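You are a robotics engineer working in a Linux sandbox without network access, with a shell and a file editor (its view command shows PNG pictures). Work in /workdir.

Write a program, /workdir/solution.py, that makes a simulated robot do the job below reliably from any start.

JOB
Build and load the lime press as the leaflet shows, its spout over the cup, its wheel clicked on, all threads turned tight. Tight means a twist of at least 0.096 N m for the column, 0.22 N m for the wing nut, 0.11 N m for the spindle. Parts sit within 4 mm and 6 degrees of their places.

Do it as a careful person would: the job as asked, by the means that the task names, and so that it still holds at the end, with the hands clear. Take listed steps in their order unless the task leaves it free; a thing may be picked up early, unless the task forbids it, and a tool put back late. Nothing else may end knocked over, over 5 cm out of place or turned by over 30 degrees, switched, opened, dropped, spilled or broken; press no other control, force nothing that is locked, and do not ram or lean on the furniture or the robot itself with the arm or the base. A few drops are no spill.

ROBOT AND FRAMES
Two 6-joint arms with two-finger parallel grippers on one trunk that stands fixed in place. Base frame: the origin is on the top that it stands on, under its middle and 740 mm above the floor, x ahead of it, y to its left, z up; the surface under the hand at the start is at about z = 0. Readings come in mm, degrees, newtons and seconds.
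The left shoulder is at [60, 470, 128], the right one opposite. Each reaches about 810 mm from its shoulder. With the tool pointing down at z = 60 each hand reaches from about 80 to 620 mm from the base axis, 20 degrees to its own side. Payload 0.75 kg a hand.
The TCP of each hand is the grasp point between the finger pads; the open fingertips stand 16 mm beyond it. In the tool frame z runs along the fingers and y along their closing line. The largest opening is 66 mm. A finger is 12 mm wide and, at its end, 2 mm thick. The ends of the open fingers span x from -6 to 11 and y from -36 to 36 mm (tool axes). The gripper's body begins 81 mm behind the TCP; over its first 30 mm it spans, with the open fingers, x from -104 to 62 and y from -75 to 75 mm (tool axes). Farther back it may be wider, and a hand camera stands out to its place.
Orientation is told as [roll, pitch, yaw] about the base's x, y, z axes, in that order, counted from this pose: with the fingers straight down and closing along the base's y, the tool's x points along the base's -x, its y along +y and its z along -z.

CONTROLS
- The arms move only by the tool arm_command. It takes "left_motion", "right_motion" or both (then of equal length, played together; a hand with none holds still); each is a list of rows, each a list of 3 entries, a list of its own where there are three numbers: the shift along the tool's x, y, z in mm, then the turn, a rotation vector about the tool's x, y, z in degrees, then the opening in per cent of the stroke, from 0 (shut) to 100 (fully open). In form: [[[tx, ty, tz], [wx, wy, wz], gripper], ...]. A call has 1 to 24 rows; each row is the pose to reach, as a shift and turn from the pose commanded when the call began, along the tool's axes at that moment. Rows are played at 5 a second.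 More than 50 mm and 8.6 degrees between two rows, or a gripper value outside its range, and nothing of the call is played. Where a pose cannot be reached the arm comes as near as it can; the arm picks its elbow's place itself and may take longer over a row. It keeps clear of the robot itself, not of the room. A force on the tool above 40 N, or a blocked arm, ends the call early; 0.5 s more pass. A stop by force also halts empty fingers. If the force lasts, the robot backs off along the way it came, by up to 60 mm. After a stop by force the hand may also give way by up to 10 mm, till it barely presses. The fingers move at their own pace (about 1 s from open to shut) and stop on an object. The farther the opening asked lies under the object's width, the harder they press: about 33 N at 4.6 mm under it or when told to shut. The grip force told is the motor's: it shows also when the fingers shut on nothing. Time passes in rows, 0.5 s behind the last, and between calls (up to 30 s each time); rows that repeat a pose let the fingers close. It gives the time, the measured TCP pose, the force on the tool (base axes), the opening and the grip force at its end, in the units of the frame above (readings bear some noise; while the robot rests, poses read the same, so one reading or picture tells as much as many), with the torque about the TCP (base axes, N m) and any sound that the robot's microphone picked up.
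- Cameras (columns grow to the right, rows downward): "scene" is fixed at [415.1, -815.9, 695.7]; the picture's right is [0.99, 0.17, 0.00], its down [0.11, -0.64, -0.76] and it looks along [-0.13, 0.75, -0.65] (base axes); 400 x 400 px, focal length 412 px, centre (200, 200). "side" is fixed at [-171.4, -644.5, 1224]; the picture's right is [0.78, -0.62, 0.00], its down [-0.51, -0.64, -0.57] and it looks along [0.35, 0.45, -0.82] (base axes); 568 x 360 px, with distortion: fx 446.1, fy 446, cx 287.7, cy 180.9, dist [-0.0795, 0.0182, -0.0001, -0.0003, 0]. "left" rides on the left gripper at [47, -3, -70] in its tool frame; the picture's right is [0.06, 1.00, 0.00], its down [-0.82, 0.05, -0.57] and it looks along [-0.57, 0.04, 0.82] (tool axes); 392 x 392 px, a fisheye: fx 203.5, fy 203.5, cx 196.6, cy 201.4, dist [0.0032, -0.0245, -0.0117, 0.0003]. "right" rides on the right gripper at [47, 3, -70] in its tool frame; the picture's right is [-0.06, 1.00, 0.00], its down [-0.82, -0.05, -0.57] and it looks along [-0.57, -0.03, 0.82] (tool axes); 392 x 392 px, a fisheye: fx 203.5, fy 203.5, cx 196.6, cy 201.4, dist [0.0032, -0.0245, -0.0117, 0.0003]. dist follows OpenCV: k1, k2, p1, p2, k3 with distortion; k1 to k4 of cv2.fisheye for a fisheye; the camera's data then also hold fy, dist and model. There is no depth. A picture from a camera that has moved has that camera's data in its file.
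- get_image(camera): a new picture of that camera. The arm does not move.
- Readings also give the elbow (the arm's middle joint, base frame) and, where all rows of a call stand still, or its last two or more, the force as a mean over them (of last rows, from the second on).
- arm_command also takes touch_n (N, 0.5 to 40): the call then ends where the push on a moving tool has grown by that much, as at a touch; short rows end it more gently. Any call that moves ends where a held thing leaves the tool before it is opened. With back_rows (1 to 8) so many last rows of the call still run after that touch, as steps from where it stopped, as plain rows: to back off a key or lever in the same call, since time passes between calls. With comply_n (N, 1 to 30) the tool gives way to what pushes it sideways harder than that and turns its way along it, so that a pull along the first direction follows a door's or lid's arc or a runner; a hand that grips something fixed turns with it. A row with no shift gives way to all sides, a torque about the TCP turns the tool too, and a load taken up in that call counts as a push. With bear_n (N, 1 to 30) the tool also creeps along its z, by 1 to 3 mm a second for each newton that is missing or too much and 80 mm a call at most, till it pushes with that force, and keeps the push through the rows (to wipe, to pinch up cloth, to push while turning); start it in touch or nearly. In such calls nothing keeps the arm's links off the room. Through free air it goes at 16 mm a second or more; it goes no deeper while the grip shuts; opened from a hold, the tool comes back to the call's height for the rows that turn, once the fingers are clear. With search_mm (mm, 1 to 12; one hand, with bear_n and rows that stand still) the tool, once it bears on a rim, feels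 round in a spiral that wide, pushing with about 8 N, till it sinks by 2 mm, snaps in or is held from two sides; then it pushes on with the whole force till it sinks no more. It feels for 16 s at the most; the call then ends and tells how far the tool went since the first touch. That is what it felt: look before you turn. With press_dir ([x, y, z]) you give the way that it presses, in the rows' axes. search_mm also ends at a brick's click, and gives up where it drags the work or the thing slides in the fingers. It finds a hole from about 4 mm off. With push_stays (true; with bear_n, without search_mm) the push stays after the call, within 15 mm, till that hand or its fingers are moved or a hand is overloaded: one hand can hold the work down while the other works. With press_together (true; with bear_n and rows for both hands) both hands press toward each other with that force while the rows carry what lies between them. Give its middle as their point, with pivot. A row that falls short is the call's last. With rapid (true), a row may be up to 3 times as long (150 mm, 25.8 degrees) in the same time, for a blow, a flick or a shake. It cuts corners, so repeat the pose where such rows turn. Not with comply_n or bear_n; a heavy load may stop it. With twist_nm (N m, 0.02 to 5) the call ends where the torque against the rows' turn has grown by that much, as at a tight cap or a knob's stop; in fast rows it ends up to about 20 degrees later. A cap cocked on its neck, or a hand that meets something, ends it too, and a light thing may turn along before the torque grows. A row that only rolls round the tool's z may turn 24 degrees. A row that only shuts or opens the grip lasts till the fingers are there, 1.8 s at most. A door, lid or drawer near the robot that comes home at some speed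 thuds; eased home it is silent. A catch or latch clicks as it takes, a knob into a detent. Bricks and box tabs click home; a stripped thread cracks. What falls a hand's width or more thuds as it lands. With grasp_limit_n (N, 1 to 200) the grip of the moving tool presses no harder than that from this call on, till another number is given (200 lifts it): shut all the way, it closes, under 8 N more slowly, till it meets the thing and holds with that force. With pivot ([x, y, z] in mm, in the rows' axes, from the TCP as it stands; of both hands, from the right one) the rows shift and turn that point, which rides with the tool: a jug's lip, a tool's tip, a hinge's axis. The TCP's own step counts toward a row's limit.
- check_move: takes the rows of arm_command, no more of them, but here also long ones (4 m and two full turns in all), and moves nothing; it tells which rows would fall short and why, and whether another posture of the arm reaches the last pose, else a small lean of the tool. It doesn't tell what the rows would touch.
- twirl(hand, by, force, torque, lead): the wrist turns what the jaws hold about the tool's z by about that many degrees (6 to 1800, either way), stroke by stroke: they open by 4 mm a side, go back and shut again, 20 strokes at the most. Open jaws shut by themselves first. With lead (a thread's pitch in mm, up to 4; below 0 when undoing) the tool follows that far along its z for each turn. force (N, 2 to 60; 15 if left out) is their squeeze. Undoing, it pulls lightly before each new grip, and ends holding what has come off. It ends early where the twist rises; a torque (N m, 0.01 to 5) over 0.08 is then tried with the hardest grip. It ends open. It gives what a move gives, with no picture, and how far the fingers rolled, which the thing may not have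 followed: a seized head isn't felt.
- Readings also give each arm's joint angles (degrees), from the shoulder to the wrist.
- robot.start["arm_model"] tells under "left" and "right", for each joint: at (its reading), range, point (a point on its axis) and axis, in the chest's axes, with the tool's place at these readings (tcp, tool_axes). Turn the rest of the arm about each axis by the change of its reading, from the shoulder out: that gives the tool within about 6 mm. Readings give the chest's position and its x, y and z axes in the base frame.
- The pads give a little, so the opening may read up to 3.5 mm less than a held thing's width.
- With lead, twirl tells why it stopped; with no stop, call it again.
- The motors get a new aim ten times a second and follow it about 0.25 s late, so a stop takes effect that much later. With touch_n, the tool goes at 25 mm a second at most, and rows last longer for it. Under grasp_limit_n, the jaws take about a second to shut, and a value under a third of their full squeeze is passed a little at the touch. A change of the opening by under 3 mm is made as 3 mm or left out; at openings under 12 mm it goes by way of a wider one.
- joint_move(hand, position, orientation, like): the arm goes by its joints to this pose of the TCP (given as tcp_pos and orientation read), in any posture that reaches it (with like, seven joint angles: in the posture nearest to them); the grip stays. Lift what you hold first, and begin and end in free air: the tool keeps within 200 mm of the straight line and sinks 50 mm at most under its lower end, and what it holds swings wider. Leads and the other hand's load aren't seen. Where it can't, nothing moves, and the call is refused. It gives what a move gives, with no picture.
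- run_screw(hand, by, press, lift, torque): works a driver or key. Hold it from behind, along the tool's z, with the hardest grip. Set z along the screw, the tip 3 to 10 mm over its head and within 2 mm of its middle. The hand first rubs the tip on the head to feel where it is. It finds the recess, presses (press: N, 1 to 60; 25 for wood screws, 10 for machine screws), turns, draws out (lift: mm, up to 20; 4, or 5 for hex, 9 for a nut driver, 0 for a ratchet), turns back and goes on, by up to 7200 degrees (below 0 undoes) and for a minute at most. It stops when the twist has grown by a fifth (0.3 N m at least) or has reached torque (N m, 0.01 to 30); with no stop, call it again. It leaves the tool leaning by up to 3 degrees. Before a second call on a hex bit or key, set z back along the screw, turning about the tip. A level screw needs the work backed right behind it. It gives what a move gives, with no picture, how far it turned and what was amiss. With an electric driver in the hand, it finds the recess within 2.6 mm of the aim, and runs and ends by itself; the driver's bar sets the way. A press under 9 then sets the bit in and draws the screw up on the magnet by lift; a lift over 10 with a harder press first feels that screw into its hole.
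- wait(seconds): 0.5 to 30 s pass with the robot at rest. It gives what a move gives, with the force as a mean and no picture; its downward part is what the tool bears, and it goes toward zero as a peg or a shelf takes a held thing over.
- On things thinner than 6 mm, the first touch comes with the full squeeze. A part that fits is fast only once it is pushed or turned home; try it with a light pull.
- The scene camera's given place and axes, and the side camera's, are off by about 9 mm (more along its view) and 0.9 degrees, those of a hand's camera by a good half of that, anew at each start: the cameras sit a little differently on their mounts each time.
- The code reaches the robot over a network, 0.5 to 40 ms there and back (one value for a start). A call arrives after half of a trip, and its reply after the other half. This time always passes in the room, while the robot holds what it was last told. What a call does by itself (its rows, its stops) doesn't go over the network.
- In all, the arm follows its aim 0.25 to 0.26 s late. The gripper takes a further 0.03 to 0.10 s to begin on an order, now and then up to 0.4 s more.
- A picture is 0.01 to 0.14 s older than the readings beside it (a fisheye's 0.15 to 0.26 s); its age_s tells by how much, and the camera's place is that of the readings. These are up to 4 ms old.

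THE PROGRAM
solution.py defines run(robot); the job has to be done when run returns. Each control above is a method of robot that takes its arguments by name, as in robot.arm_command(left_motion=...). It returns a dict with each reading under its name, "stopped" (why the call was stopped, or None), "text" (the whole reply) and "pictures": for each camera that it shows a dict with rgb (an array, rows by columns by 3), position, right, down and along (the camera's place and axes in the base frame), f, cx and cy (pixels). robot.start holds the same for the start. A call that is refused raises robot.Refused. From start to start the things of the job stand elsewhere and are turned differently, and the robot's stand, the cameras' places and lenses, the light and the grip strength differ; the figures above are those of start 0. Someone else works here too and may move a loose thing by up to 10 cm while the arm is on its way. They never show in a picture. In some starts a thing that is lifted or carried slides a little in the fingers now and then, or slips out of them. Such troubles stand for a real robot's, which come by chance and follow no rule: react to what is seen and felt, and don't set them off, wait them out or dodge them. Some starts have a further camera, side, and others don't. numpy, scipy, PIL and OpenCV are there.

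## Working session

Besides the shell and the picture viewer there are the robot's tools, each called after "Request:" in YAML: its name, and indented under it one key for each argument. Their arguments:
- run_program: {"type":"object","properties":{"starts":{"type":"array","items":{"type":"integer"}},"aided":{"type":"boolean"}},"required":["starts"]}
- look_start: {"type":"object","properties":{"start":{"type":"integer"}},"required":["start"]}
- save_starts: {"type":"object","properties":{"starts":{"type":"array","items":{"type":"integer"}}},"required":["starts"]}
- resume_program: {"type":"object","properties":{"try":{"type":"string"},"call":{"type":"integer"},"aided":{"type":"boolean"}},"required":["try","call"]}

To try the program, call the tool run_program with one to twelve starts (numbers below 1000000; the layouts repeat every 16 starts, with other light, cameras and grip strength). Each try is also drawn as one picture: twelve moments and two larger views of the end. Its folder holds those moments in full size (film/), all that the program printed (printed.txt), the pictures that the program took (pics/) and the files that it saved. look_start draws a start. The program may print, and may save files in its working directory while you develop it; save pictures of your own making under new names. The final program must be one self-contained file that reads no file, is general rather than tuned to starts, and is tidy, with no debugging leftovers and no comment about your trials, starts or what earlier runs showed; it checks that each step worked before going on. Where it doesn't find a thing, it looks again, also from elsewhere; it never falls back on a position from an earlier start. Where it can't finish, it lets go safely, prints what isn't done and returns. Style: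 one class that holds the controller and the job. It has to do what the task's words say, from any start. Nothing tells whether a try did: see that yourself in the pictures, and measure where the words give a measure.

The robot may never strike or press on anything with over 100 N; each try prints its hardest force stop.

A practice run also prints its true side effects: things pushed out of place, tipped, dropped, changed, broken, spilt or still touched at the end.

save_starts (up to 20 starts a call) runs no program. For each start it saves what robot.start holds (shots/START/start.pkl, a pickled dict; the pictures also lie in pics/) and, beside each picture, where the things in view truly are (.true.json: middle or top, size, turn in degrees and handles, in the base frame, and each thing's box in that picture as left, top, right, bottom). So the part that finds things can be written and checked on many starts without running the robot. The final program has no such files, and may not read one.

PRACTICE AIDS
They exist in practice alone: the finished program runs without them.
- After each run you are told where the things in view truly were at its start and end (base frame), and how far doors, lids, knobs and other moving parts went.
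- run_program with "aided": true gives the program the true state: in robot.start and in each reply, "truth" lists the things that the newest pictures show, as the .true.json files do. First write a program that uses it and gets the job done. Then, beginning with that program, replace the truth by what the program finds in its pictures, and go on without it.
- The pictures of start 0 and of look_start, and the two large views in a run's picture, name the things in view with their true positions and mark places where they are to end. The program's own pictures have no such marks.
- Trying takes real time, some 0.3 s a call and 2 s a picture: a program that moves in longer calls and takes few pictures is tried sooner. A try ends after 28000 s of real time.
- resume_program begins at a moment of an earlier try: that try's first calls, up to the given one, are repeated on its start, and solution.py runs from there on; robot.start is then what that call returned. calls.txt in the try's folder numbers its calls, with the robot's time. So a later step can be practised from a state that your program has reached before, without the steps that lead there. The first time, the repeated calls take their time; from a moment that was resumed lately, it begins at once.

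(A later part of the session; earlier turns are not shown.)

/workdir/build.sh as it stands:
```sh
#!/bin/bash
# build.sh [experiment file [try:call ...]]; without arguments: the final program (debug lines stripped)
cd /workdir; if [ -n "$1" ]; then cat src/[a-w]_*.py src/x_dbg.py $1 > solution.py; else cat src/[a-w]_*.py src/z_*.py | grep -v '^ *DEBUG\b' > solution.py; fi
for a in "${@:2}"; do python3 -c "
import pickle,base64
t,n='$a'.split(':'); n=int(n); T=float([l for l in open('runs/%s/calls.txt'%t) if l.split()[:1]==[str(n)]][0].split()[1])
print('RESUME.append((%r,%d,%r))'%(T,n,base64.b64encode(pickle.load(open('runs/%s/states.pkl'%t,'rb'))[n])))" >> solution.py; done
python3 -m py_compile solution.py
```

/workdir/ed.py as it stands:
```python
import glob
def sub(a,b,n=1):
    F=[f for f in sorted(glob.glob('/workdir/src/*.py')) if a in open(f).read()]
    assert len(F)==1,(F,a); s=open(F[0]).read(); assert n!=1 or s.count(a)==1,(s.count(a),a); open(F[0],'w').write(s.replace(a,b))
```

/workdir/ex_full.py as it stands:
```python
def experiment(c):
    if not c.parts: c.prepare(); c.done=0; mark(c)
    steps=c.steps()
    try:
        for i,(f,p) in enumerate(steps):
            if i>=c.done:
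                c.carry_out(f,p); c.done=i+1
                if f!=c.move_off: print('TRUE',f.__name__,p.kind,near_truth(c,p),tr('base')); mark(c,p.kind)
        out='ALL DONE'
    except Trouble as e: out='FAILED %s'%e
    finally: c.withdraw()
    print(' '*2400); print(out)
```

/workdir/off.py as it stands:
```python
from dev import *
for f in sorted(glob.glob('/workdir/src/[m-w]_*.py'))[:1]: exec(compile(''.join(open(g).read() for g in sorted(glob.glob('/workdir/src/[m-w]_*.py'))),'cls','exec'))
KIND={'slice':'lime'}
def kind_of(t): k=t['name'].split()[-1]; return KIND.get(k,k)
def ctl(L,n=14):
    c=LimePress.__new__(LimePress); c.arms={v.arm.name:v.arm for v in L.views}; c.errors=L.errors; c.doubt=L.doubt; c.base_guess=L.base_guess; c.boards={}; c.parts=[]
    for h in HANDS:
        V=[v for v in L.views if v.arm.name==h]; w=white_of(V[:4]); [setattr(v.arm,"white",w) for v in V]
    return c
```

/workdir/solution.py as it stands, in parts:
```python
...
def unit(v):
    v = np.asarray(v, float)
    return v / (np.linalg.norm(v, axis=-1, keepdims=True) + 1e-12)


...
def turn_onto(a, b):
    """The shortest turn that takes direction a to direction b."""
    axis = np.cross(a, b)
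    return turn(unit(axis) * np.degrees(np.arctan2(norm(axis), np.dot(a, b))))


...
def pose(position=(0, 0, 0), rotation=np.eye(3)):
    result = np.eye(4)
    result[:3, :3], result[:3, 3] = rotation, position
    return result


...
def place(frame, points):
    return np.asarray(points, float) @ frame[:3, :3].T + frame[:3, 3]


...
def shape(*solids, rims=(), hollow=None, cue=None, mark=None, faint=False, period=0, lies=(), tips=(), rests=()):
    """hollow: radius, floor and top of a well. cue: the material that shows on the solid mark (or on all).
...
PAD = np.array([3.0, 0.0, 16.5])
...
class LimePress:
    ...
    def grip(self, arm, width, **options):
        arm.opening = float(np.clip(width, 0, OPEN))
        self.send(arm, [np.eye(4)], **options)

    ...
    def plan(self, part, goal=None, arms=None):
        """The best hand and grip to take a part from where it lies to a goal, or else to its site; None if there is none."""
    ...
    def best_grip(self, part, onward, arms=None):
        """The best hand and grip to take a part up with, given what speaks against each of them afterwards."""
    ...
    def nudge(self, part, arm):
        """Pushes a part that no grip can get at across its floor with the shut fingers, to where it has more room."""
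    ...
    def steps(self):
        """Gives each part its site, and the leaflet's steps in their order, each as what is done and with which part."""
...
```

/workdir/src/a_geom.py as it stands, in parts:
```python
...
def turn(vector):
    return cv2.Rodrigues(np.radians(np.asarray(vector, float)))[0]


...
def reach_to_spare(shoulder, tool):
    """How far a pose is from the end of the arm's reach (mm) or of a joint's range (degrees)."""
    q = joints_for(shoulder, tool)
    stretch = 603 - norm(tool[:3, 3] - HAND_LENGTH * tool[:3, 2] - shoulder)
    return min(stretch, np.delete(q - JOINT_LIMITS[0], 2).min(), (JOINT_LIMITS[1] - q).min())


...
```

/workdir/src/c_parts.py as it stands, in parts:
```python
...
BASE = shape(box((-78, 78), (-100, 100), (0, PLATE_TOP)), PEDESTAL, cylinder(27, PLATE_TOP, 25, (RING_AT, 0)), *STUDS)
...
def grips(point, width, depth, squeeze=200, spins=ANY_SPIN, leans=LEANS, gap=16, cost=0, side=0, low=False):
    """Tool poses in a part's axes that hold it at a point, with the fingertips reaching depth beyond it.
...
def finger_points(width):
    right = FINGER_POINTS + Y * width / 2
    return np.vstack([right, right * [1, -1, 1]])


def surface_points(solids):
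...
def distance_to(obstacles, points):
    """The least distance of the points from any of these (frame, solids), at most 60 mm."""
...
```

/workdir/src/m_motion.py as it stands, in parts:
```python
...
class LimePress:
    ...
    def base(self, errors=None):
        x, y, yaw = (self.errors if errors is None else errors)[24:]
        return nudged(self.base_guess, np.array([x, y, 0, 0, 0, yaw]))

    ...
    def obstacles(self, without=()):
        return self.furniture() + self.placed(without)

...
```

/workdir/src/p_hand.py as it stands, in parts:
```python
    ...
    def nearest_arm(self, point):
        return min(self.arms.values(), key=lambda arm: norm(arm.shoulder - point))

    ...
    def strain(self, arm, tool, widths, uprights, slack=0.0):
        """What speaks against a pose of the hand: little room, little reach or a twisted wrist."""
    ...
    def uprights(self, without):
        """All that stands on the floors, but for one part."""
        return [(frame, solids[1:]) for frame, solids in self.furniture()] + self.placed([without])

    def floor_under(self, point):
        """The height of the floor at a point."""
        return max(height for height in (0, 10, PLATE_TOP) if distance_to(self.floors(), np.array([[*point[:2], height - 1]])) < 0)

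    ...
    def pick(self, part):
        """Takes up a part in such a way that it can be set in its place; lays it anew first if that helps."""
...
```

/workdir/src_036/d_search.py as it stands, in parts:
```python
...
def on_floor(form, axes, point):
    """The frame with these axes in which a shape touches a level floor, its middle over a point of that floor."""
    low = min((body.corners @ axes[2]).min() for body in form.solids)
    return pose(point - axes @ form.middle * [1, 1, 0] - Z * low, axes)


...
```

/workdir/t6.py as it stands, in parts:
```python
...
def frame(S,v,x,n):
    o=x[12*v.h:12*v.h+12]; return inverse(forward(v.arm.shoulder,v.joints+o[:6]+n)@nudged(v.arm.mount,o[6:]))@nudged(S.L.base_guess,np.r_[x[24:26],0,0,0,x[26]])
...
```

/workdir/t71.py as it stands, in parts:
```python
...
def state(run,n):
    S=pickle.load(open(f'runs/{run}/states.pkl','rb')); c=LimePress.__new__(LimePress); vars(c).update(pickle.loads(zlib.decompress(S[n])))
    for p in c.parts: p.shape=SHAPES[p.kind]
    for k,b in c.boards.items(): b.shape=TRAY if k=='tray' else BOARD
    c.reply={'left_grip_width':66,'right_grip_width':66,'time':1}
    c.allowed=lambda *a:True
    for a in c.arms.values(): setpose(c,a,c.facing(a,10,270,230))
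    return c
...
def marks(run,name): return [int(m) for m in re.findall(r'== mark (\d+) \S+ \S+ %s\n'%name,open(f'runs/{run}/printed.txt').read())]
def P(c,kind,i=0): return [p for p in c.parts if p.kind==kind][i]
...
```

```bash
cd /workdir && python3 - <<'E'
from ed import sub
sub("else id(grip))","else id(grip.tool))")
sub('''            for grip in GRIPS[part.kind]:
                tool = part.frame @ grip.tool
''','''            for grip in narrowed(GRIPS[part.kind]) if part.cramped else GRIPS[part.kind]:
                tool = part.frame @ grip.tool
''')
sub('''GRIPS = {
''','''def narrowed(usual):
    """The same grips for a cramped place, with the fingers opened no more than they must."""
    return [Data(**{**vars(grip), "opening": min(grip.opening, grip.width + 7)}) for grip in usual]


GRIPS = {
''')
sub('''            elif not self.nudge(part, views[0].arm):
                break
''','''            elif not self.nudge(part, views[0].arm):
                if part.cramped:
                    break
                part.cramped = True
''')
sub('''            then, part.frame = self.best_grip(part, lambda *_: 0), source
''','''            then, part.frame = self.best_grip(part, lambda *_: 0), source
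            if then is None and not part.cramped:
                continue
''')
sub('''        arm.load, arm.grip, part.seat, part.source = part, grip, None, part.frame
''','''        arm.load, arm.grip, part.seat, part.source, part.cramped = part, grip, None, part.frame, False
''')
sub('''fallen=False, released=False, attempt=0)''','''fallen=False, released=False, cramped=False, attempt=0)''')
sub('''dict(fallen=False,failures=[]''','''dict(released=False,cramped=False,fallen=False,failures=[]''')
E
sed -i 's/    for p in c.parts: p.shape=SHAPES\[p.kind\]/    for p in c.parts: p.shape=SHAPES[p.kind]; p.cramped=p.released=False/' t71.py
cat > t77.py <<'E'
from t71 import *
c=state('035_start62',1984); c.steps(); part=P(c,'spindle')
for mid,ax in (((474.7,-354,22.2),(-0.99,-0.06,0.16)),):
    R=turn_onto(Z,unit(ax)); part.frame=pose(np.array(mid)-R@part.shape.middle,R); part.failures=[]
    t=time.time(); print(c.nudge(part,c.arms['right']),time.time()-t)
    part.cramped=True
    p=c.plan(part); print(mid,p and (p.arm.name,p.grip.lean,p.cost))
w=P(c,'washer'); w.seat=None
for z in (1.2,1.5,1.7,0.5):
    w.frame=pose([416,-471.5,z-1.5]); p=c.best_grip(w,lambda *a:0); print(z,p and (p.arm.name,p.grip.lean,p.cost,p.touch,place(p.tool,PAD)))
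E
python3 t77.py; ./build.sh ex_full.py && python3 lint.py solution.py | grep -v "unused local\|bad call shape"; (python3 mock.py 4 0.1 1 | tail -5) & python3 mock.py 7 0.2 2 | tail -5; wait; cat ex_stress.py
```

```text
False 0.5390603542327881
(474.7, -354, 22.2) None
1.2 ('right', 0, np.float64(5.435499725786242), np.True_, array([ 416. , -471.5,    0.9]))
1.5 ('right', 0, np.float64(5.435499725786242), np.True_, array([ 416. , -471.5,    1.2]))
1.7 ('right', 0, np.float64(5.435356854610701), np.True_, array([ 416. , -471.5,    0.6]))
0.5 ('right', 0, np.float64(5.435499725786242), np.True_, array([ 416. , -471.5,    0.2]))
unused globals ['STUD_TOP', 'say', 'P', 'run']
dup []
no attr was 2054
no attr was 2054
no attr was 2464
unused methods ['__init__', 'build']
clash set()
the washer is not where it was seen.
the washer is not in the fingers.
the washer is not where it was seen.
The press is built and loaded.
calls 1098 101s
no hand can take the nut to its place.
no hand can take the nut to its place.
no hand can take the nut to its place.
Stopped: the nut cannot be fitted. Not fitted: nut, spindle, wheel
calls 839 127s
import random
CHOSEN=[]
_hover=LimePress.hover
def hov(c,arm):
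    goal=_hover(c,arm); part=arm.load
    if any(part is p for p in CHOSEN):
        CHOSEN[:]=[p for p in CHOSEN if p is not part]; c.put_back(arm); print('PUTBACK',part.kind,place(part.frame,part.shape.middle),round(angle(part.frame[:3,2],Z)),tr(part.kind)); raise Trouble('(put back)')
    return goal
LimePress.hover=hov
def flip(c,wheel):
    global socket_down
    true=socket_down
    socket_down=lambda form,frame,views:(lambda f:swung(f,place(f,form.middle),f[:3,0]*180))(true(form,frame,views))
    try:
        wheel.fallen=True
        for _ in range(4):
            if not c.stand_up(wheel,c.locate(wheel)): break
            print('FLIP',tr('wheel'))
    except Trouble as e: print('FLIP',e); c.recover(True)
    finally: socket_down=true
    print('FLIPPED',tr('wheel')); mark(c,'flipped')
def experiment(c):
    rng=random.Random(int(sum(c.reply['left_tcp_pos'])*10))
    if not c.parts: c.prepare(); c.done=0; mark(c)
    steps=c.steps(); W=dict(column=.3,crossbar=.2,wheel=.1,spindle=.4,cup=.15,pan=.15,disc=.15,basket=.15,plunger=.15,lime=.08,washer=.2,nut=.15)
    CHOSEN[:]=[p for p in c.parts if rng.random()<W[p.kind]]; print('CHOSEN',[p.kind for p in CHOSEN]); aims=0
    try:
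        for i,(f,p) in enumerate(steps):
            if i>=c.done:
                at=p.site.at; odd=rng.choice([-1,1])*rng.uniform(6,15)
                if p.kind=='pan' and f==c.stack and rng.random()<.7: p.site.at=at@pose(rotation=turn(Z*odd)); print('ASKEW %.0f'%odd)
                if f==c.aim:
                    aims+=1
                    if aims==2 and rng.random()<.5:
                        p.site.at=at@pose(rotation=turn(Z*odd)); print('ASKEW %.0f'%odd)
                        try: c.swing(p)
                        except Trouble as e: print(e); c.recover(False)
                        p.site.at=at
                if p.kind=='wheel' and rng.random()<.5: flip(c,p)
                c.carry_out(f,p); c.done=i+1; p.site.at=at
                if f!=c.move_off: print('TRUE',f.__name__,p.kind,near_truth(c,p)); mark(c,p.kind)
        out='ALL DONE'
    except Trouble as e: out='FAILED %s'%e
    finally: c.withdraw()
    print(' '*2400); print(out)
```

```bash
cd /workdir && cat mock.py | head -90; cat >> t77.py <<'E'
arm=c.arms['right']; up=c.uprights(part)
for g in narrowed(GRIPS['spindle']):
        tool=part.frame@g.tool
        if tool[2,2]>-0.55 or abs(tool[2,1])>0.2: continue
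        print('     ',g.lean,g.point[2],'spare %.0f'%reach_to_spare(arm.shoulder,tool),'strain %.0f'%c.strain(arm,tool,(g.opening,g.width),up),'fing %.1f'%distance_to(up,place(tool,finger_points(g.opening))))
E
python3 t77.py | tail -30
```

```text
"""Smoke test: kinematic fake robot, stubbed vision, random troubles. usage: mock.py layout p seed"""
import sys,random
from off import *
s=int(sys.argv[1]); PR=float(sys.argv[2]); random.seed(int(sys.argv[3])); DEBUG=len(sys.argv)>4
def near_truth(c,p): return ''
L=load(f'008_start{s}'); c=ctl(L); c.started=False; c.drift=np.eye(4); c.busy=None; c.clicked=False
for a in c.arms.values(): a.load=a.hold=a.grip=None; a.local=np.zeros(6); a.opening=OPEN
c.reply={'left_grip_width':66,'right_grip_width':66}
c.take_stock([c.aligned(v) for v in L.views[:14]]); c.started=True
bad=lambda k=1:random.random()<PR*k
def callers():
    f=sys._getframe(1); out={}
    while f: out.setdefault(f.f_code.co_name,f.f_locals); f=f.f_back
    return out
class R:
    class Refused(Exception): pass
    def __init__(s):
        s.q={h:joints_for(a.shoulder,c.facing(a,10,270,230)) for h,a in c.arms.items()}; s.w={h:66. for h in HANDS}; s.n=0; s.m=0; s.turned={}
        s.cmd={h:forward(a.shoulder,s.q[h]+sag(a.shoulder,s.q[h])) for h,a in c.arms.items()}
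    def rep(s,**k):
        s.n+=1; r=dict(stopped=None,text='',time=s.n,**{})
        for h,a in c.arms.items():
            T=forward(a.shoulder,s.q[h]); M=T[:3,:3]@DOWN
            r[h+'_tcp_pos']=T[:3,3]; r[h+'_orientation']=np.degrees([np.arctan2(M[2,1],M[2,2]),-np.arcsin(M[2,0]),np.arctan2(M[1,0],M[0,0])])
            r[h+'_grip_width']=s.w[h]; r[h+'_grip_force']=0; r[h+'_ft_force']=np.zeros(3); r[h+'_moment']=-T[:3,2]*s.m
        r.update(k); return r
    def check_move(s,**k): return dict(text='')
    def wait(s,**k): return s.rep()
    def get_image(s,camera): return dict(pictures={camera:dict(rgb=L.views[0].rgb)})
    def arm_command(s,**k):
        h=[h for h in HANDS if h+'_motion' in k][0]; a=c.arms[h]; rows=k[h+'_motion']; assert 0<len(rows)<25,len(rows); C=callers(); x={}; s.m=0.05
        last=np.eye(4); lim=3 if k.get('rapid') else 1
        for t,w,g in rows:
            assert 0<=g<=100; now=pose(t,turn(w)); d=difference(now,last); last=now
            assert norm(d[:3])<=50*lim and (norm(d[3:])<=8.6*lim or (norm(d[3:5])<1e-3 and abs(d[5])<=24)),(d,list(C))
        s.cmd[h]=s.cmd[h]@last; q=joints_for(a.shoulder,s.cmd[h]); q=q-sag(a.shoulder,q); q=q-sag(a.shoulder,q)+sag(a.shoulder,q+sag(a.shoulder,q))
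        s.q[h]=np.clip(s.q[h],q-JOINT_PLAY,q+JOINT_PLAY); want=g*OPEN/100; stop=0
        if 'grasp' in C and want==0: stop=0 if bad() else C['grasp']['grip'].width-1
        elif a.load: stop=0 if bad(.05) else a.grip.width-1
        elif 'wind' in C:
            p=C['wind']['part']; stop=0 if bad(.3) else THREADS[p.kind].width-1
            if 'turn_down' in C:
                s.turned[id(p)]=s.turned.get(id(p),0)+C['turn_down']['by']
                if s.turned[id(p)]>(2150 if p.kind=='nut' else 1400): s.m=0.5; x=dict(stopped='twist' if 'twist_nm' in k else None)
                elif 'twist_nm' in k and bad(.3): x=dict(stopped='twist')
        s.w[h]=max(want,stop)
        if 'bear_n' in k and k['bear_n']>=20 and not bad(3): x=dict(heard='snap')
        if 'travel' in C and bad(.05): x=dict(stopped='force')
        if x.get('stopped'): s.cmd[h]=forward(a.shoulder,s.q[h])
        return s.rep(**x)
c.robot=R(); c.reply=c.robot.rep()
def fit(sights,frames_of,information,reaches,start=None):
    x=np.zeros(len(information)); F=frames_of(x)
    for si,f in zip(sights,F): assert len(si.edges(inverse(f)[:3,3]))
    if 'inspect' in callers() and len(x)<20 and bad(): x[:2]=3.3
    return Data(x=x,information=information,support=0.7 if not blind[0] else 0.1,count=100)
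blind=[0]; _look=LimePress.look
def look(c,arm): blind[0]=bad(.5); return _look(c,arm)
LimePress.look=look
def best_shifts(form,guesses,views,span,hiding=(),count=3,step=1.5): return [guesses[len(guesses)//2 if len(guesses)>60 and len(guesses)!=72 else -1 if len(guesses)==5 else 0]]
def rest_near(form,frame,*a,**k): return Data(frame=frame,support=0.1 if blind[0] else 0.7,count=100)
def rest_anyhow(*a): return Data(frame=np.eye(4),support=0.0,count=100)
def rest_freely(*a): return Data(frame=np.eye(4),support=0.0,count=100)
def fit_spout(form,frame,*a,**k): return Data(frame=frame,support=0.7)
def colour_match(*a): return .8
home={id(p):p.frame for p in c.parts}
LimePress.spot=lambda c,p,views:[home[id(p)]] if views and not bad() else []
LimePress.prepare=lambda c:None
_poke=LimePress.poke
def poke(c,arm,goal):
    r=_poke(c,arm,goal); return arm.load.site.entry if norm((goal-c.goal(arm.load))[:2,3])>4 or bad(3) else r
LimePress.poke=poke
def find_patch(*a,**k): return None if bad(5) else c.base()@pose(rotation=turn(Z*90))
import dev,off
for m in (dev,off):
    for n in 'fit best_shifts rest_near rest_anyhow fit_spout colour_match find_patch DEBUG near_truth'.split(): setattr(m,n,globals()[n])
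_tr=LimePress.travel
def travel(c,arm,goal,pace=48.):
    try: _tr(c,arm,goal,pace)
    except Trouble as e:
        if "free way" in str(e):
            ob,ca=c.obstacles([arm.load]),c.carried_points(arm); print("   ",list(callers())[1:5],arm.load and arm.load.kind,c.tool(arm)[:3,3],goal[:3,3],[round(c.clearance(arm,q,ob,ca),1) for q in (c.joints(arm),joints_for(arm.shoulder,goal))])
        raise
LimePress.travel=travel
t=time.time(); c.build(); print('calls',c.robot.n,'%.0fs'%(time.time()-t))
1.7 ('right', 0, np.float64(5.435356854610701), np.True_, array([ 416. , -471.5,    0.6]))
0.5 ('right', 0, np.float64(5.435499725786242), np.True_, array([ 416. , -471.5,    0.2]))
      -30 58.0 spare -24 strain inf fing -3.3
      -48 58.0 spare -5 strain inf fing -3.3
      -56 58.0 spare 5 strain inf fing -3.3
      -64 58.0 spare 17 strain inf fing -3.3
      -30 58.0 spare -0 strain inf fing -0.2
      -48 58.0 spare 7 strain inf fing -0.6
      -56 58.0 spare 15 strain inf fing -0.5
      -64 58.0 spare 24 strain inf fing -0.4
      30 58.0 spare -25 strain inf fing -2.5
      38 58.0 spare -6 strain inf fing -3.2
      46 58.0 spare -8 strain inf fing -3.2
      48 58.0 spare -6 strain inf fing -3.2
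      56 58.0 spare 5 strain inf fing -3.2
      30 58.0 spare -2 strain inf fing -0.2
      38 58.0 spare 5 strain inf fing 0.4
      46 58.0 spare 6 strain inf fing 0.3
      48 58.0 spare 7 strain inf fing 0.3
      56 58.0 spare 14 strain inf fing -0.5
      64 58.0 spare 3 strain inf fing -3.2
      75 58.0 spare -1 strain inf fing -3.2
      64 58.0 spare 22 strain inf fing -0.6
      75 58.0 spare 13 strain inf fing -0.5
      64 38.0 spare 2 strain inf fing -0.3
      75 38.0 spare -2 strain inf fing -3.5
      90 38.0 spare -4 strain inf fing -6.4
      64 38.0 spare 20 strain inf fing -3.4
      75 38.0 spare 12 strain inf fing -4.9
      90 38.0 spare 6 strain inf fing -10.2
```

```bash
cd /workdir && python3 - <<'E'
from ed import sub
sub('''cost = self.strain(arm, tool, (grip.opening, grip.width), uprights) + grip.cost + 4 * back * (not grip.low)
                if cost < np.inf:
''','''cost = self.strain(arm, tool, (grip.opening, grip.width), uprights, slack=1.2 * part.cramped)
                if cost < np.inf:
                    cost += grip.cost + 4 * back * (not grip.low)
''')
E
python3 t77.py | head -2; (python3 mock.py 4 0.1 1 1 > /tmp/m1.txt) & python3 mock.py 7 0.2 2 1 > /tmp/m2.txt; wait; tail -3 /tmp/m1.txt /tmp/m2.txt; grep -n -B25 -m1 "no hand can take the nut" /tmp/m[12].txt | cut -c1-150
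```

```text
False 0.5421161651611328
(474.7, -354, 22.2) ('right', 38, np.float64(57.023885321935))
/tmp/m1.txt-171-  not tight [-0.0, -0.0, -0.0, -0.0, -0.0, -0.0] w 14.6 
/tmp/m1.txt-172-    regrip [-0.06  0.11 -0.05] [-0.06  0.11 -0.05]
/tmp/m1.txt-173-  stroke 4 gone 180 left 4.3 M 0.05 w 14.6 [2.7  1.27 0.57] 
/tmp/m1.txt-174-    regrip [-0.12  0.15 -0.08] [-0.12  0.15 -0.08]
/tmp/m1.txt-175-  stroke 5 gone 179 left 3.7 M 0.05 w 14.6 [2.64 1.33 0.23] 
/tmp/m1.txt-176-  base False [0. 0. 0.]
/tmp/m1.txt-177-  bar 0.10 100 [0. 0. 0. 0.]
/tmp/m1.txt-178-the press is not where it was.
/tmp/m1.txt-179-  wind nut left lean 0.0 start -70 friction 0.05
/tmp/m1.txt-180-    regrip [-0.1   0.23 -0.09] [-0.1   0.23 -0.09]
/tmp/m1.txt-181-  stroke 0 gone 180 left 3.1 M 0.05 w 14.6 [ 2.64  1.44 -0.09] 
/tmp/m1.txt-182-    regrip [-0.22  0.32  0.41] [-0.22  0.32  0.41]
/tmp/m1.txt-183-  stroke 1 gone 179 left 2.4 M 0.05 w 14.6 [2.51 1.57 0.41] 
/tmp/m1.txt-184-    regrip [-0.23  0.33  0.37] [-0.23  0.33  0.37]
/tmp/m1.txt-185-  stroke 2 gone 179 left 1.8 M 0.05 w 14.6 [2.49 1.61 0.37] 
/tmp/m1.txt-186-    regrip [-0.22  0.32  0.33] [-0.22  0.32  0.33]
/tmp/m1.txt-187-  stroke 3 gone 179 left 1.2 M 0.05 w 14.6 [2.47 1.64 0.33] 
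/tmp/m1.txt-188-    regrip [-0.22  0.31  0.3 ] [-0.22  0.31  0.3 ]
/tmp/m1.txt-189-  stroke 4 gone 179 left 0.6 M 0.05 w 14.6 [2.45 1.67 0.3 ] 
/tmp/m1.txt-190-    regrip [-0.22  0.3   0.26] [-0.22  0.3   0.26]
/tmp/m1.txt-191-  stroke 5 gone 179 left 0.0 M 0.50 w 14.6 [2.44 1.7  0.26] 
/tmp/m1.txt-192-    regrip [-0.19  0.13  0.29] [-0.19  0.13  0.29]
/tmp/m1.txt-193-  tight [0.45] w 14.6 
/tmp/m1.txt-194-  measure nut [424.67 -64.99   5.5 ] [0.48, -0.88, -0.01] support 0.70 colour 0.80
/tmp/m1.txt-195-  measure nut [424.67 -64.99   5.5 ] [0.48, -0.88, -0.01] support 0.70 colour 0.80
/tmp/m1.txt:196:no hand can take the nut to its place.tail: option used in invalid context -- 3
```

```bash
cd /workdir && cat > t78.py <<'E'
from t71 import *
import sys
run=sys.argv[1]; kind=sys.argv[2]; rng=np.random.default_rng(int(sys.argv[3]))
c=state(run,marks(run,'washer' if kind=='nut' else 'nut')[-1]); c.steps(); part=P(c,kind); part.seat=None
class Done(Exception): pass
def grasp(part,plan,views): raise Done('grasp %s %d %.0f'%(plan.arm.name,plan.grip.lean,plan.cost))
c.grasp=grasp; log=[]
c.locate=lambda part,arm=None:[Data(arm=c.nearest_arm(part.frame[:3,3]))]
c.grip=c.travel=c.slide=c.settle=lambda *a,**k:None
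_n=c.nudge
def nudge(part,arm): r=_n(part,arm); log.append('N' if r else '-'); return r
c.nudge=nudge
t0=time.time()
while time.time()-t0<100:
    p=np.array([rng.uniform(-150,150),rng.uniform(-170,170),0]); gap=distance_to([(np.eye(4),[BASE.solids[0]])],p[None]+Z*5)
    if not 12<gap<55: continue
    tilt=rng.choice([0,90]) if kind=='nut' else 81
    R=turn(Z*rng.uniform(0,360))@turn(X*tilt); w=place(c.base(),p); w[2]=c.floor_under(w+Z*5)
    part.frame=on_floor(part.shape,R,w); part.failures=[]; part.cramped=False; log.clear()
    if distance_to(c.obstacles([part])[1:],place(part.frame,surface_points(part.shape.solids))+Z*2)<0: continue
    try: c.pick(part)
    except (Done,Trouble) as e: print(p[:2].round(),'gap %.0f'%gap,tilt,''.join(log),e,flush=True)
E
(python3 t78.py 035_start52 nut 1 > /tmp/a.txt 2>&1 &  python3 t78.py 035_start48 nut 2 > /tmp/b.txt 2>&1; wait); cat /tmp/a.txt; echo; cat /tmp/b.txt
```

```text
[  4. 153.] gap 53 0  grasp left 0 4
[ 98. -31.] gap 20 0  grasp left 0 21
[ -67. -115.] gap 15 0  grasp left 0 5
  stand up at [459.74 402.83  14.34] tilt 34 tool [-0.   -8.33 -5.53]
[ 34. 142.] gap 42 90  grasp left -15 50
  stand up at [459.74 402.83  14.34] tilt 34 tool [-0.   -8.33 -5.53]
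[-131.   48.] gap 53 90  grasp left 0 45
  stand up at [358.06 391.41  11.63] tilt 12 tool [-6.95 -0.   -7.19]
[-72. 116.] gap 16 90  grasp left 56 44
[-106.  109.] gap 28 0  grasp left 0 1
  stand up at [341.   269.25  14.34] tilt 34 tool [ 0.    8.33 -5.53]
[-93. 103.] gap 15 90  grasp left 0 44
  stand up at [358.06 391.41  11.63] tilt 12 tool [-6.95 -0.   -7.19]
[-126.  121.] gap 48 90  grasp left 56 28
[-105.   -6.] gap 27 0  grasp left 0 9
  stand up at [341.   269.25  14.34] tilt 34 tool [ 0.    8.33 -5.53]
[ 52. 142.] gap 42 90  grasp left -15 52
[116.  55.] gap 38 0  grasp left 0 6
[-86. 113.] gap 13 0  grasp left 0 1
[  98. -114.] gap 20 0  grasp right 0 8
[-118.   45.] gap 40 0  grasp left 0 3
  stand up at [459.74 402.83  14.34] tilt 34 tool [-0.   -8.33 -5.53]
[-128.  -82.] gap 50 90  grasp left 0 42
  nudge [-1.  0.  0.] [443.54 -64.34  20.5 ] cost 233
[  59. -126.] gap 26 0 -N- no hand can take the nut to its place
[ -40. -133.] gap 33 0  grasp left -10 29
[125.  64.] gap 47 0  grasp left 0 9
  stand up at [341.   269.25  14.34] tilt 34 tool [ 0.    8.33 -5.53]
[-127.   -4.] gap 49 90  grasp left 0 44

[  94. -139.] gap 39 0  grasp right 30 14
  stand up at [ 287.73 -237.64   14.34] tilt 34 tool [-0.   -8.33 -5.53]
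[-105.  -23.] gap 27 90  grasp right 0 45
  stand up at [392.48 318.57  14.34] tilt 34 tool [ 0.   -8.33 -5.53]
[117.  94.] gap 39 90  grasp left 0 46
[115.  61.] gap 37 0  grasp left -10 17
[118.  39.] gap 40 0  grasp left 0 21
  stand up at [266.87 168.86  14.34] tilt 34 tool [ 0.    8.33 -5.53]
[119. 114.] gap 41 90  grasp left 0 45
[ -91. -112.] gap 13 0  grasp right 20 19
[ 100. -136.] gap 36 0  grasp right 20 9
  stand up at [266.87 168.86  14.34] tilt 34 tool [ 0.    8.33 -5.53]
[  1. 149.] gap 49 90  grasp left -30 53
  stand up at [392.48 318.57  14.34] tilt 34 tool [ 0.   -8.33 -5.53]
[128.  97.] gap 50 90  grasp left 15 55
[-64. 139.] gap 39 0  grasp left 0 7
  stand up at [ 259.08 -234.66   11.63] tilt 12 tool [-6.95 -0.   -7.19]
[-132.  -99.] gap 54 90  grasp right 56 30
  stand up at [ 259.08 -234.66   11.63] tilt 12 tool [-6.95 -0.   -7.19]
[-131. -107.] gap 53 90  grasp right 56 39
  stand up at [266.87 168.86  14.34] tilt 34 tool [ 0.    8.33 -5.53]
[ 51. 137.] gap 37 90  grasp left -15 52
  stand up at [ 259.08 -234.66   11.63] tilt 12 tool [-6.95 -0.   -7.19]
[  34. -141.] gap 41 90  grasp right 56 31
  stand up at [ 348.04 -368.64   14.34] tilt 34 tool [ 0.    8.33 -5.53]
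[97. 16.] gap 19 90  grasp right -15 65
  stand up at [266.87 168.86  14.34] tilt 34 tool [ 0.    8.33 -5.53]
[115.  20.] gap 37 90  grasp left -15 58
  stand up at [ 348.04 -368.64   14.34] tilt 34 tool [ 0.    8.33 -5.53]
[  59. -140.] gap 40 90  grasp right -30 58
[117. -88.] gap 39 0  grasp right 20 17
[ 45. 154.] gap 54 0  grasp left 0 9
[124.  81.] gap 46 0  grasp left 0 7
[-116. -103.] gap 38 0  grasp right 20 12
[122. -78.] gap 44 0  grasp right 20 21
[ -79. -144.] gap 44 0  grasp right 20 11
[-93.  -9.] gap 15 0  grasp left 20 20
[ -99. -118.] gap 21 0  grasp right 20 13
[-130. -113.] gap 52 0  grasp left 20 8
[-105. -155.] gap 55 0  grasp right 20 12
[ 48. 147.] gap 47 0  grasp left -10 12
[-84. 150.] gap 50 0  grasp left 0 5
  stand up at [ 287.73 -237.64   14.34] tilt 34 tool [-0.   -8.33 -5.53]
[-102.  -83.] gap 24 90  grasp right 0 42
[  70. -150.] gap 50 0  grasp right -20 17
  stand up at [ 287.73 -237.64   14.34] tilt 34 tool [ 0.   -8.33 -5.53]
[ -60. -151.] gap 51 90  grasp right 0 47
```

```bash
cd /workdir && ./build.sh ex_full.py
```

```text
(no output)
```

Request:
run_program:
  starts: [68,71,74,78,84,94,65,67,69,72,76,77]
  aided: true

```text
start 68: the program ran to its end; ended at 3306 s after 2426 calls; force stops 0; side effects: none; picture: runs/037_start68/film.png
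truly, at the start (base frame, mm): red press base middle [355.0, 70.0, 30.0], turned -90.0 degrees; blue juice cup middle [193.0, 352.0, 18.0], turned -63.0 degrees; juice pan middle [499.0, 379.0, 24.0], turned -110.0 degrees; black drain disc middle [346.0, 397.0, 14.0], turned -90.0 degrees; steel basket middle [487.0, 239.0, 41.0], turned -10.0 degrees; lime slice middle [276.0, 323.0, 16.0], turned 90.0 degrees; lime slice middle [276.0, 248.0, 16.0], turned 130.0 degrees; wooden plunger middle [363.0, 265.0, 38.0], turned -90.0 degrees; red crossbar middle [394.0, -181.0, 31.0], turned -93.0 degrees; washer middle [333.0, -90.0, 22.0], turned -93.0 degrees; washer middle [273.0, -87.0, 22.0], turned -93.0 degrees; column middle [468.0, -99.0, 94.0], turned -93.0 degrees; wing nut middle [424.0, -58.0, 9.0], turned 23.0 degrees; column middle [465.0, -159.0, 94.0], turned -93.0 degrees; wing nut middle [200.0, -265.0, 8.0], turned -157.0 degrees; spindle middle [543.0, -168.0, 12.0], turned 80.0 degrees
truly, at the end (base frame, mm): red press base middle [361.0, 65.0, 30.0], turned -92.0 degrees; blue juice cup middle [316.0, 66.0, 36.0], turned -54.0 degrees; juice pan middle [375.0, 66.0, 66.0], turned -92.0 degrees; black drain disc middle [384.0, 66.0, 67.0], turned -121.0 degrees; steel basket middle [384.0, 67.0, 94.0], turned -31.0 degrees; lime slice middle [384.0, 67.0, 89.0], turned 71.0 degrees; lime slice middle [384.0, 66.0, 77.0], turned 123.0 degrees; wooden plunger middle [384.0, 69.0, 123.0], turned -99.0 degrees; red crossbar middle [385.0, 65.0, 165.0], turned -92.0 degrees; washer middle [381.0, -5.0, 170.0], turned -40.0 degrees; washer middle [386.0, 134.0, 170.0], turned -64.0 degrees; column middle [387.0, 134.0, 102.0], turned -38.0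 degrees; wing nut middle [381.0, -6.0, 181.0], turned 139.0 degrees; column middle [381.0, -6.0, 102.0], turned -82.0 degrees; wing nut middle [387.0, 134.0, 181.0], turned 46.0 degrees; spindle middle [385.0, 65.0, 191.0], turned 168.0 degrees
RUE click_on wheel  [([361.0, 65.0, 30.0], -92.0, 0)]
== mark 2425 t=3302 wall=4872 wheel
                                                                                                                                                                                                                                                                                                                                                                                                                                                                                                                                                                                                                                                                                                                                                                                                                                                                                                                                                                                                                                                                                                                                                                                                                                                                                                                                                                                                                                                                                                                                                                                                                                                                                                                                                                                                                                                                                                                                                                                                                                                                                                                                                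                                                                                                                                                                                                                                                                                                                                                
ALL DONE

start 71: the program ran to its end; ended at 2256 s after 1729 calls; force stops 0; side effects: none; picture: runs/037_start71/film.png
truly, at the start (base frame, mm): red press base middle [356.0, -80.0, 30.0], turned -90.0 degrees; blue juice cup middle [233.0, 335.0, 18.0], turned -98.0 degrees; juice pan middle [512.0, 223.0, 22.0], turned -135.0 degrees; black drain disc middle [346.0, 247.0, 14.0], turned -90.0 degrees; steel basket middle [477.0, 98.0, 41.0], turned 134.0 degrees; lime slice middle [193.0, 197.0, 6.0], turned 86.0 degrees; lime slice middle [276.0, 98.0, 16.0], turned 130.0 degrees; wooden plunger middle [363.0, 115.0, 38.0], turned -90.0 degrees; red crossbar middle [400.0, -361.0, 31.0], turned -86.0 degrees; washer middle [328.0, -278.0, 22.0], turned -86.0 degrees; washer middle [269.0, -282.0, 22.0], turned -86.0 degrees; column middle [463.0, -271.0, 94.0], turned -86.0 degrees; wing nut middle [333.0, -345.0, 20.0], turned -86.0 degrees; column middle [468.0, -331.0, 94.0], turned -86.0 degrees; wing nut middle [272.0, -453.0, 18.0], turned 3.0 degrees; spindle middle [519.0, -378.0, 19.0], turned -21.0 degrees
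truly, at the end (base frame, mm): red press base middle [356.0, -80.0, 30.0], turned -90.0 degrees; blue juice cup middle [309.0, -80.0, 36.0], turned -115.0 degrees; juice pan middle [369.0, -79.0, 66.0], turned -90.0 degrees; black drain disc middle [378.0, -79.0, 67.0], turned -168.0 degrees; steel basket middle [378.0, -80.0, 94.0], turned 120.0 degrees; lime slice middle [378.0, -80.0, 89.0], turned -67.0 degrees; lime slice middle [377.0, -80.0, 77.0], turned 99.0 degrees; wooden plunger middle [378.0, -81.0, 123.0], turned -106.0 degrees; red crossbar middle [378.0, -79.0, 165.0], turned -90.0 degrees; washer middle [379.0, -10.0, 170.0], turned -134.0 degrees; washer middle [377.0, -149.0, 170.0], turned -61.0 degrees; column middle [378.0, -10.0, 102.0], turned -69.0 degrees; wing nut middle [378.0, -150.0, 181.0], turned -53.0 degrees; column middle [378.0, -150.0, 102.0], turned -53.0 degrees; wing nut middle [378.0, -10.0, 181.0], turned 143.0 degrees; spindle middle [378.0, -79.0, 191.0], turned -8.0 degrees
UE click_on wheel  [([356.0, -80.0, 30.0], -90.0, 0)]
== mark 1728 t=2252 wall=3202 wheel
                                                                                                                                                                                                                                                                                                                                                                                                                                                                                                                                                                                                                                                                                                                                                                                                                                                                                                                                                                                                                                                                                                                                                                                                                                                                                                                       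                                                                                                                                                                                                                                                                                                                                                                                                                                                                                                                                                                                                                                                                                                                                                                                                                                                                                                                                                                                                                                                                                                                                                                         
ALL DONE

start 74: the program ran to its end; ended at 1185 s after 900 calls; force stops 0; side effects: none; picture: runs/037_start74/film.png
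truly, at the start (base frame, mm): red press base middle [356.0, -80.0, 30.0], turned -90.0 degrees; blue juice cup middle [195.0, 195.0, 18.0], turned 23.0 degrees; juice pan middle [506.0, 226.0, 24.0], turned -72.0 degrees; black drain disc middle [319.0, 298.0, 13.0], turned -1.0 degrees; steel basket middle [474.0, 89.0, 41.0], turned 2.0 degrees; lime slice middle [164.0, 314.0, 6.0], turned -27.0 degrees; lime slice middle [276.0, 98.0, 16.0], turned 130.0 degrees; wooden plunger middle [363.0, 115.0, 38.0], turned -90.0 degrees; red crossbar middle [401.0, -335.0, 31.0], turned -90.0 degrees; washer middle [336.0, -247.0, 22.0], turned -90.0 degrees; washer middle [276.0, -247.0, 22.0], turned -90.0 degrees; column middle [471.0, -250.0, 94.0], turned -90.0 degrees; wing nut middle [336.0, -315.0, 20.0], turned -90.0 degrees; column middle [471.0, -310.0, 94.0], turned -90.0 degrees; wing nut middle [214.0, -450.0, 8.0], turned 88.0 degrees; spindle middle [420.0, -462.0, 19.0], turned -31.0 degrees
truly, at the end (base frame, mm): red press base middle [356.0, -80.0, 30.0], turned -90.0 degrees; blue juice cup middle [309.0, -81.0, 36.0], turned 26.0 degrees; juice pan middle [369.0, -78.0, 66.0], turned -92.0 degrees; black drain disc middle [379.0, -69.0, 72.0], turned 147.0 degrees; steel basket middle [474.0, 89.0, 41.0], turned 2.0 degrees; lime slice middle [164.0, 314.0, 6.0], turned -27.0 degrees; lime slice middle [276.0, 98.0, 16.0], turned 130.0 degrees; wooden plunger middle [363.0, 115.0, 38.0], turned -90.0 degrees; red crossbar middle [401.0, -335.0, 31.0], turned -90.0 degrees; washer middle [336.0, -247.0, 22.0], turned -90.0 degrees; washer middle [276.0, -247.0, 22.0], turned -90.0 degrees; column middle [471.0, -250.0, 94.0], turned -90.0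 degrees; wing nut middle [336.0, -315.0, 20.0], turned -90.0 degrees; column middle [471.0, -310.0, 94.0], turned -90.0 degrees; wing nut middle [214.0, -450.0, 8.0], turned 88.0 degrees; spindle middle [420.0, -462.0, 19.0], turned -31.0 degrees
0.19, 0.96] support 0.13 colour 0.02
the disc is not to be found.
                                                                                                                                                                                                                                                                                                                                                                                                                                                                                                                                                                                                                                                                                                                                                                                                                                                                                                                                                                                                                                                                                                                                                                                                                                                                                                                                                                                                                                                                                                                                                                                                                                                                                                                                                                                                                                                                                                                                                                                                                                                                                                                                                                      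                                                                                                                                                                                                                                                                                                                          
FAILED the disc cannot be fitted

start 78: the program ran to its end; ended at 1548 s after 1137 calls; force stops 0; side effects: none; picture: runs/037_start78/film.png
truly, at the start (base frame, mm): red press base middle [356.0, -80.0, 30.0], turned -90.0 degrees; blue juice cup middle [267.0, 311.0, 23.0], turned 94.0 degrees; juice pan middle [496.0, 308.0, 18.0], turned 164.0 degrees; black drain disc middle [368.0, 299.0, 13.0], turned 130.0 degrees; steel basket middle [463.0, 201.0, 41.0], turned 96.0 degrees; lime slice middle [276.0, 173.0, 16.0], turned 90.0 degrees; lime slice middle [276.0, 98.0, 16.0], turned 130.0 degrees; wooden plunger middle [363.0, 115.0, 38.0], turned -90.0 degrees; red crossbar middle [401.0, -340.0, 31.0], turned -86.0 degrees; washer middle [330.0, -257.0, 22.0], turned -86.0 degrees; washer middle [270.0, -261.0, 22.0], turned -86.0 degrees; column middle [465.0, -250.0, 94.0], turned -86.0 degrees; wing nut middle [335.0, -325.0, 20.0], turned -86.0 degrees; column middle [469.0, -310.0, 94.0], turned -86.0 degrees; wing nut middle [275.0, -329.0, 20.0], turned -86.0 degrees; spindle middle [475.0, -357.0, 22.0], turned 7.0 degrees
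truly, at the end (base frame, mm): red press base middle [356.0, -80.0, 30.0], turned -90.0 degrees; blue juice cup middle [311.0, -80.0, 36.0], turned -38.0 degrees; juice pan middle [370.0, -79.0, 66.0], turned -88.0 degrees; black drain disc middle [378.0, -79.0, 67.0], turned 10.0 degrees; steel basket middle [379.0, -80.0, 94.0], turned 102.0 degrees; lime slice middle [380.0, -79.0, 77.0], turned 56.0 degrees; lime slice middle [380.0, -80.0, 89.0], turned 103.0 degrees; wooden plunger middle [380.0, -80.0, 123.0], turned -107.0 degrees; red crossbar middle [378.0, -80.0, 165.0], turned -90.0 degrees; washer middle [377.0, -10.0, 170.0], turned -34.0 degrees; washer middle [379.0, -150.0, 170.0], turned -57.0 degrees; column middle [378.0, -10.0, 102.0], turned -71.0 degrees; wing nut middle [423.0, -51.0, 25.0], turned 58.0 degrees; column middle [378.0, -150.0, 102.0], turned -56.0 degrees; wing nut middle [275.0, -329.0, 20.0], turned -86.0 degrees; spindle middle [474.0, -355.0, 22.0], turned 48.0 degrees
5] support 0.61 colour 0.94
no hand can take the nut to its place.
                                                                                                                                                                                                                                                                                                                                                                                                                                                                                                                                                                                                                                                                                                                                                                                                                                                                                                                                                                                                                                                                                                                                                                                                                                                                                                                                                     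                                                                                                                                                                                                                                                                                                                                                                                                                                                                                                                                                                                                                                                                                                                                                                                                                                                                                                                                                                                                                                                                                                                                           
FAILED the nut cannot be fitted

start 84: the program ran to its end; ended at 2331 s after 1636 calls; force stops 0; side effects: none; picture: runs/037_start84/film.png
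truly, at the start (base frame, mm): red press base middle [356.0, 70.0, 30.0], turned -90.0 degrees; blue juice cup middle [193.0, 352.0, 18.0], turned -63.0 degrees; juice pan middle [499.0, 379.0, 24.0], turned -110.0 degrees; black drain disc middle [346.0, 397.0, 14.0], turned -90.0 degrees; steel basket middle [487.0, 239.0, 41.0], turned -10.0 degrees; lime slice middle [276.0, 323.0, 16.0], turned 90.0 degrees; lime slice middle [276.0, 248.0, 16.0], turned 130.0 degrees; wooden plunger middle [363.0, 265.0, 38.0], turned -90.0 degrees; red crossbar middle [394.0, -181.0, 31.0], turned -93.0 degrees; washer middle [333.0, -90.0, 22.0], turned -93.0 degrees; washer middle [273.0, -87.0, 22.0], turned -93.0 degrees; column middle [468.0, -100.0, 94.0], turned -93.0 degrees; wing nut middle [424.0, -58.0, 9.0], turned 23.0 degrees; column middle [465.0, -160.0, 94.0], turned -93.0 degrees; wing nut middle [200.0, -265.0, 8.0], turned -157.0 degrees; spindle middle [543.0, -168.0, 12.0], turned 80.0 degrees
truly, at the end (base frame, mm): red press base middle [356.0, 70.0, 30.0], turned -90.0 degrees; blue juice cup middle [310.0, 70.0, 36.0], turned -45.0 degrees; juice pan middle [370.0, 70.0, 66.0], turned -90.0 degrees; black drain disc middle [379.0, 70.0, 67.0], turned -122.0 degrees; steel basket middle [380.0, 69.0, 94.0], turned -14.0 degrees; lime slice middle [382.0, 70.0, 89.0], turned 76.0 degrees; lime slice middle [381.0, 69.0, 77.0], turned 127.0 degrees; wooden plunger middle [381.0, 68.0, 123.0], turned -106.0 degrees; red crossbar middle [378.0, 71.0, 165.0], turned -89.0 degrees; washer middle [378.0, 140.0, 170.0], turned -121.0 degrees; washer middle [379.0, 1.0, 170.0], turned -74.0 degrees; column middle [378.0, 140.0, 102.0], turned -53.0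 degrees; wing nut middle [378.0, 0.0, 181.0], turned 142.0 degrees; column middle [378.0, 0.0, 102.0], turned -64.0 degrees; wing nut middle [378.0, 140.0, 181.0], turned 142.0 degrees; spindle middle [378.0, 71.0, 191.0], turned 20.0 degrees
RUE click_on wheel  [([356.0, 70.0, 30.0], -90.0, 0)]
== mark 1635 t=2328 wall=3162 wheel
                                                                                                                                                                                                                                                                                                                                                                                                                                                                                                                                                                                                                                                                                                                                                                                                                                                                                                                                                                                                                                                                                                                                                                                                                                                                                                                                                                                                                                                                                                                                                                                                                                                                                                                                                                                                                                                                                                                                                                                                                                                                                                                                                  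                                                                                                                                                                                                                                                                                                                                              
ALL DONE

start 94: the program ran to its end; ended at 2389 s after 1908 calls; force stops 0; side effects: none; picture: runs/037_start94/film.png
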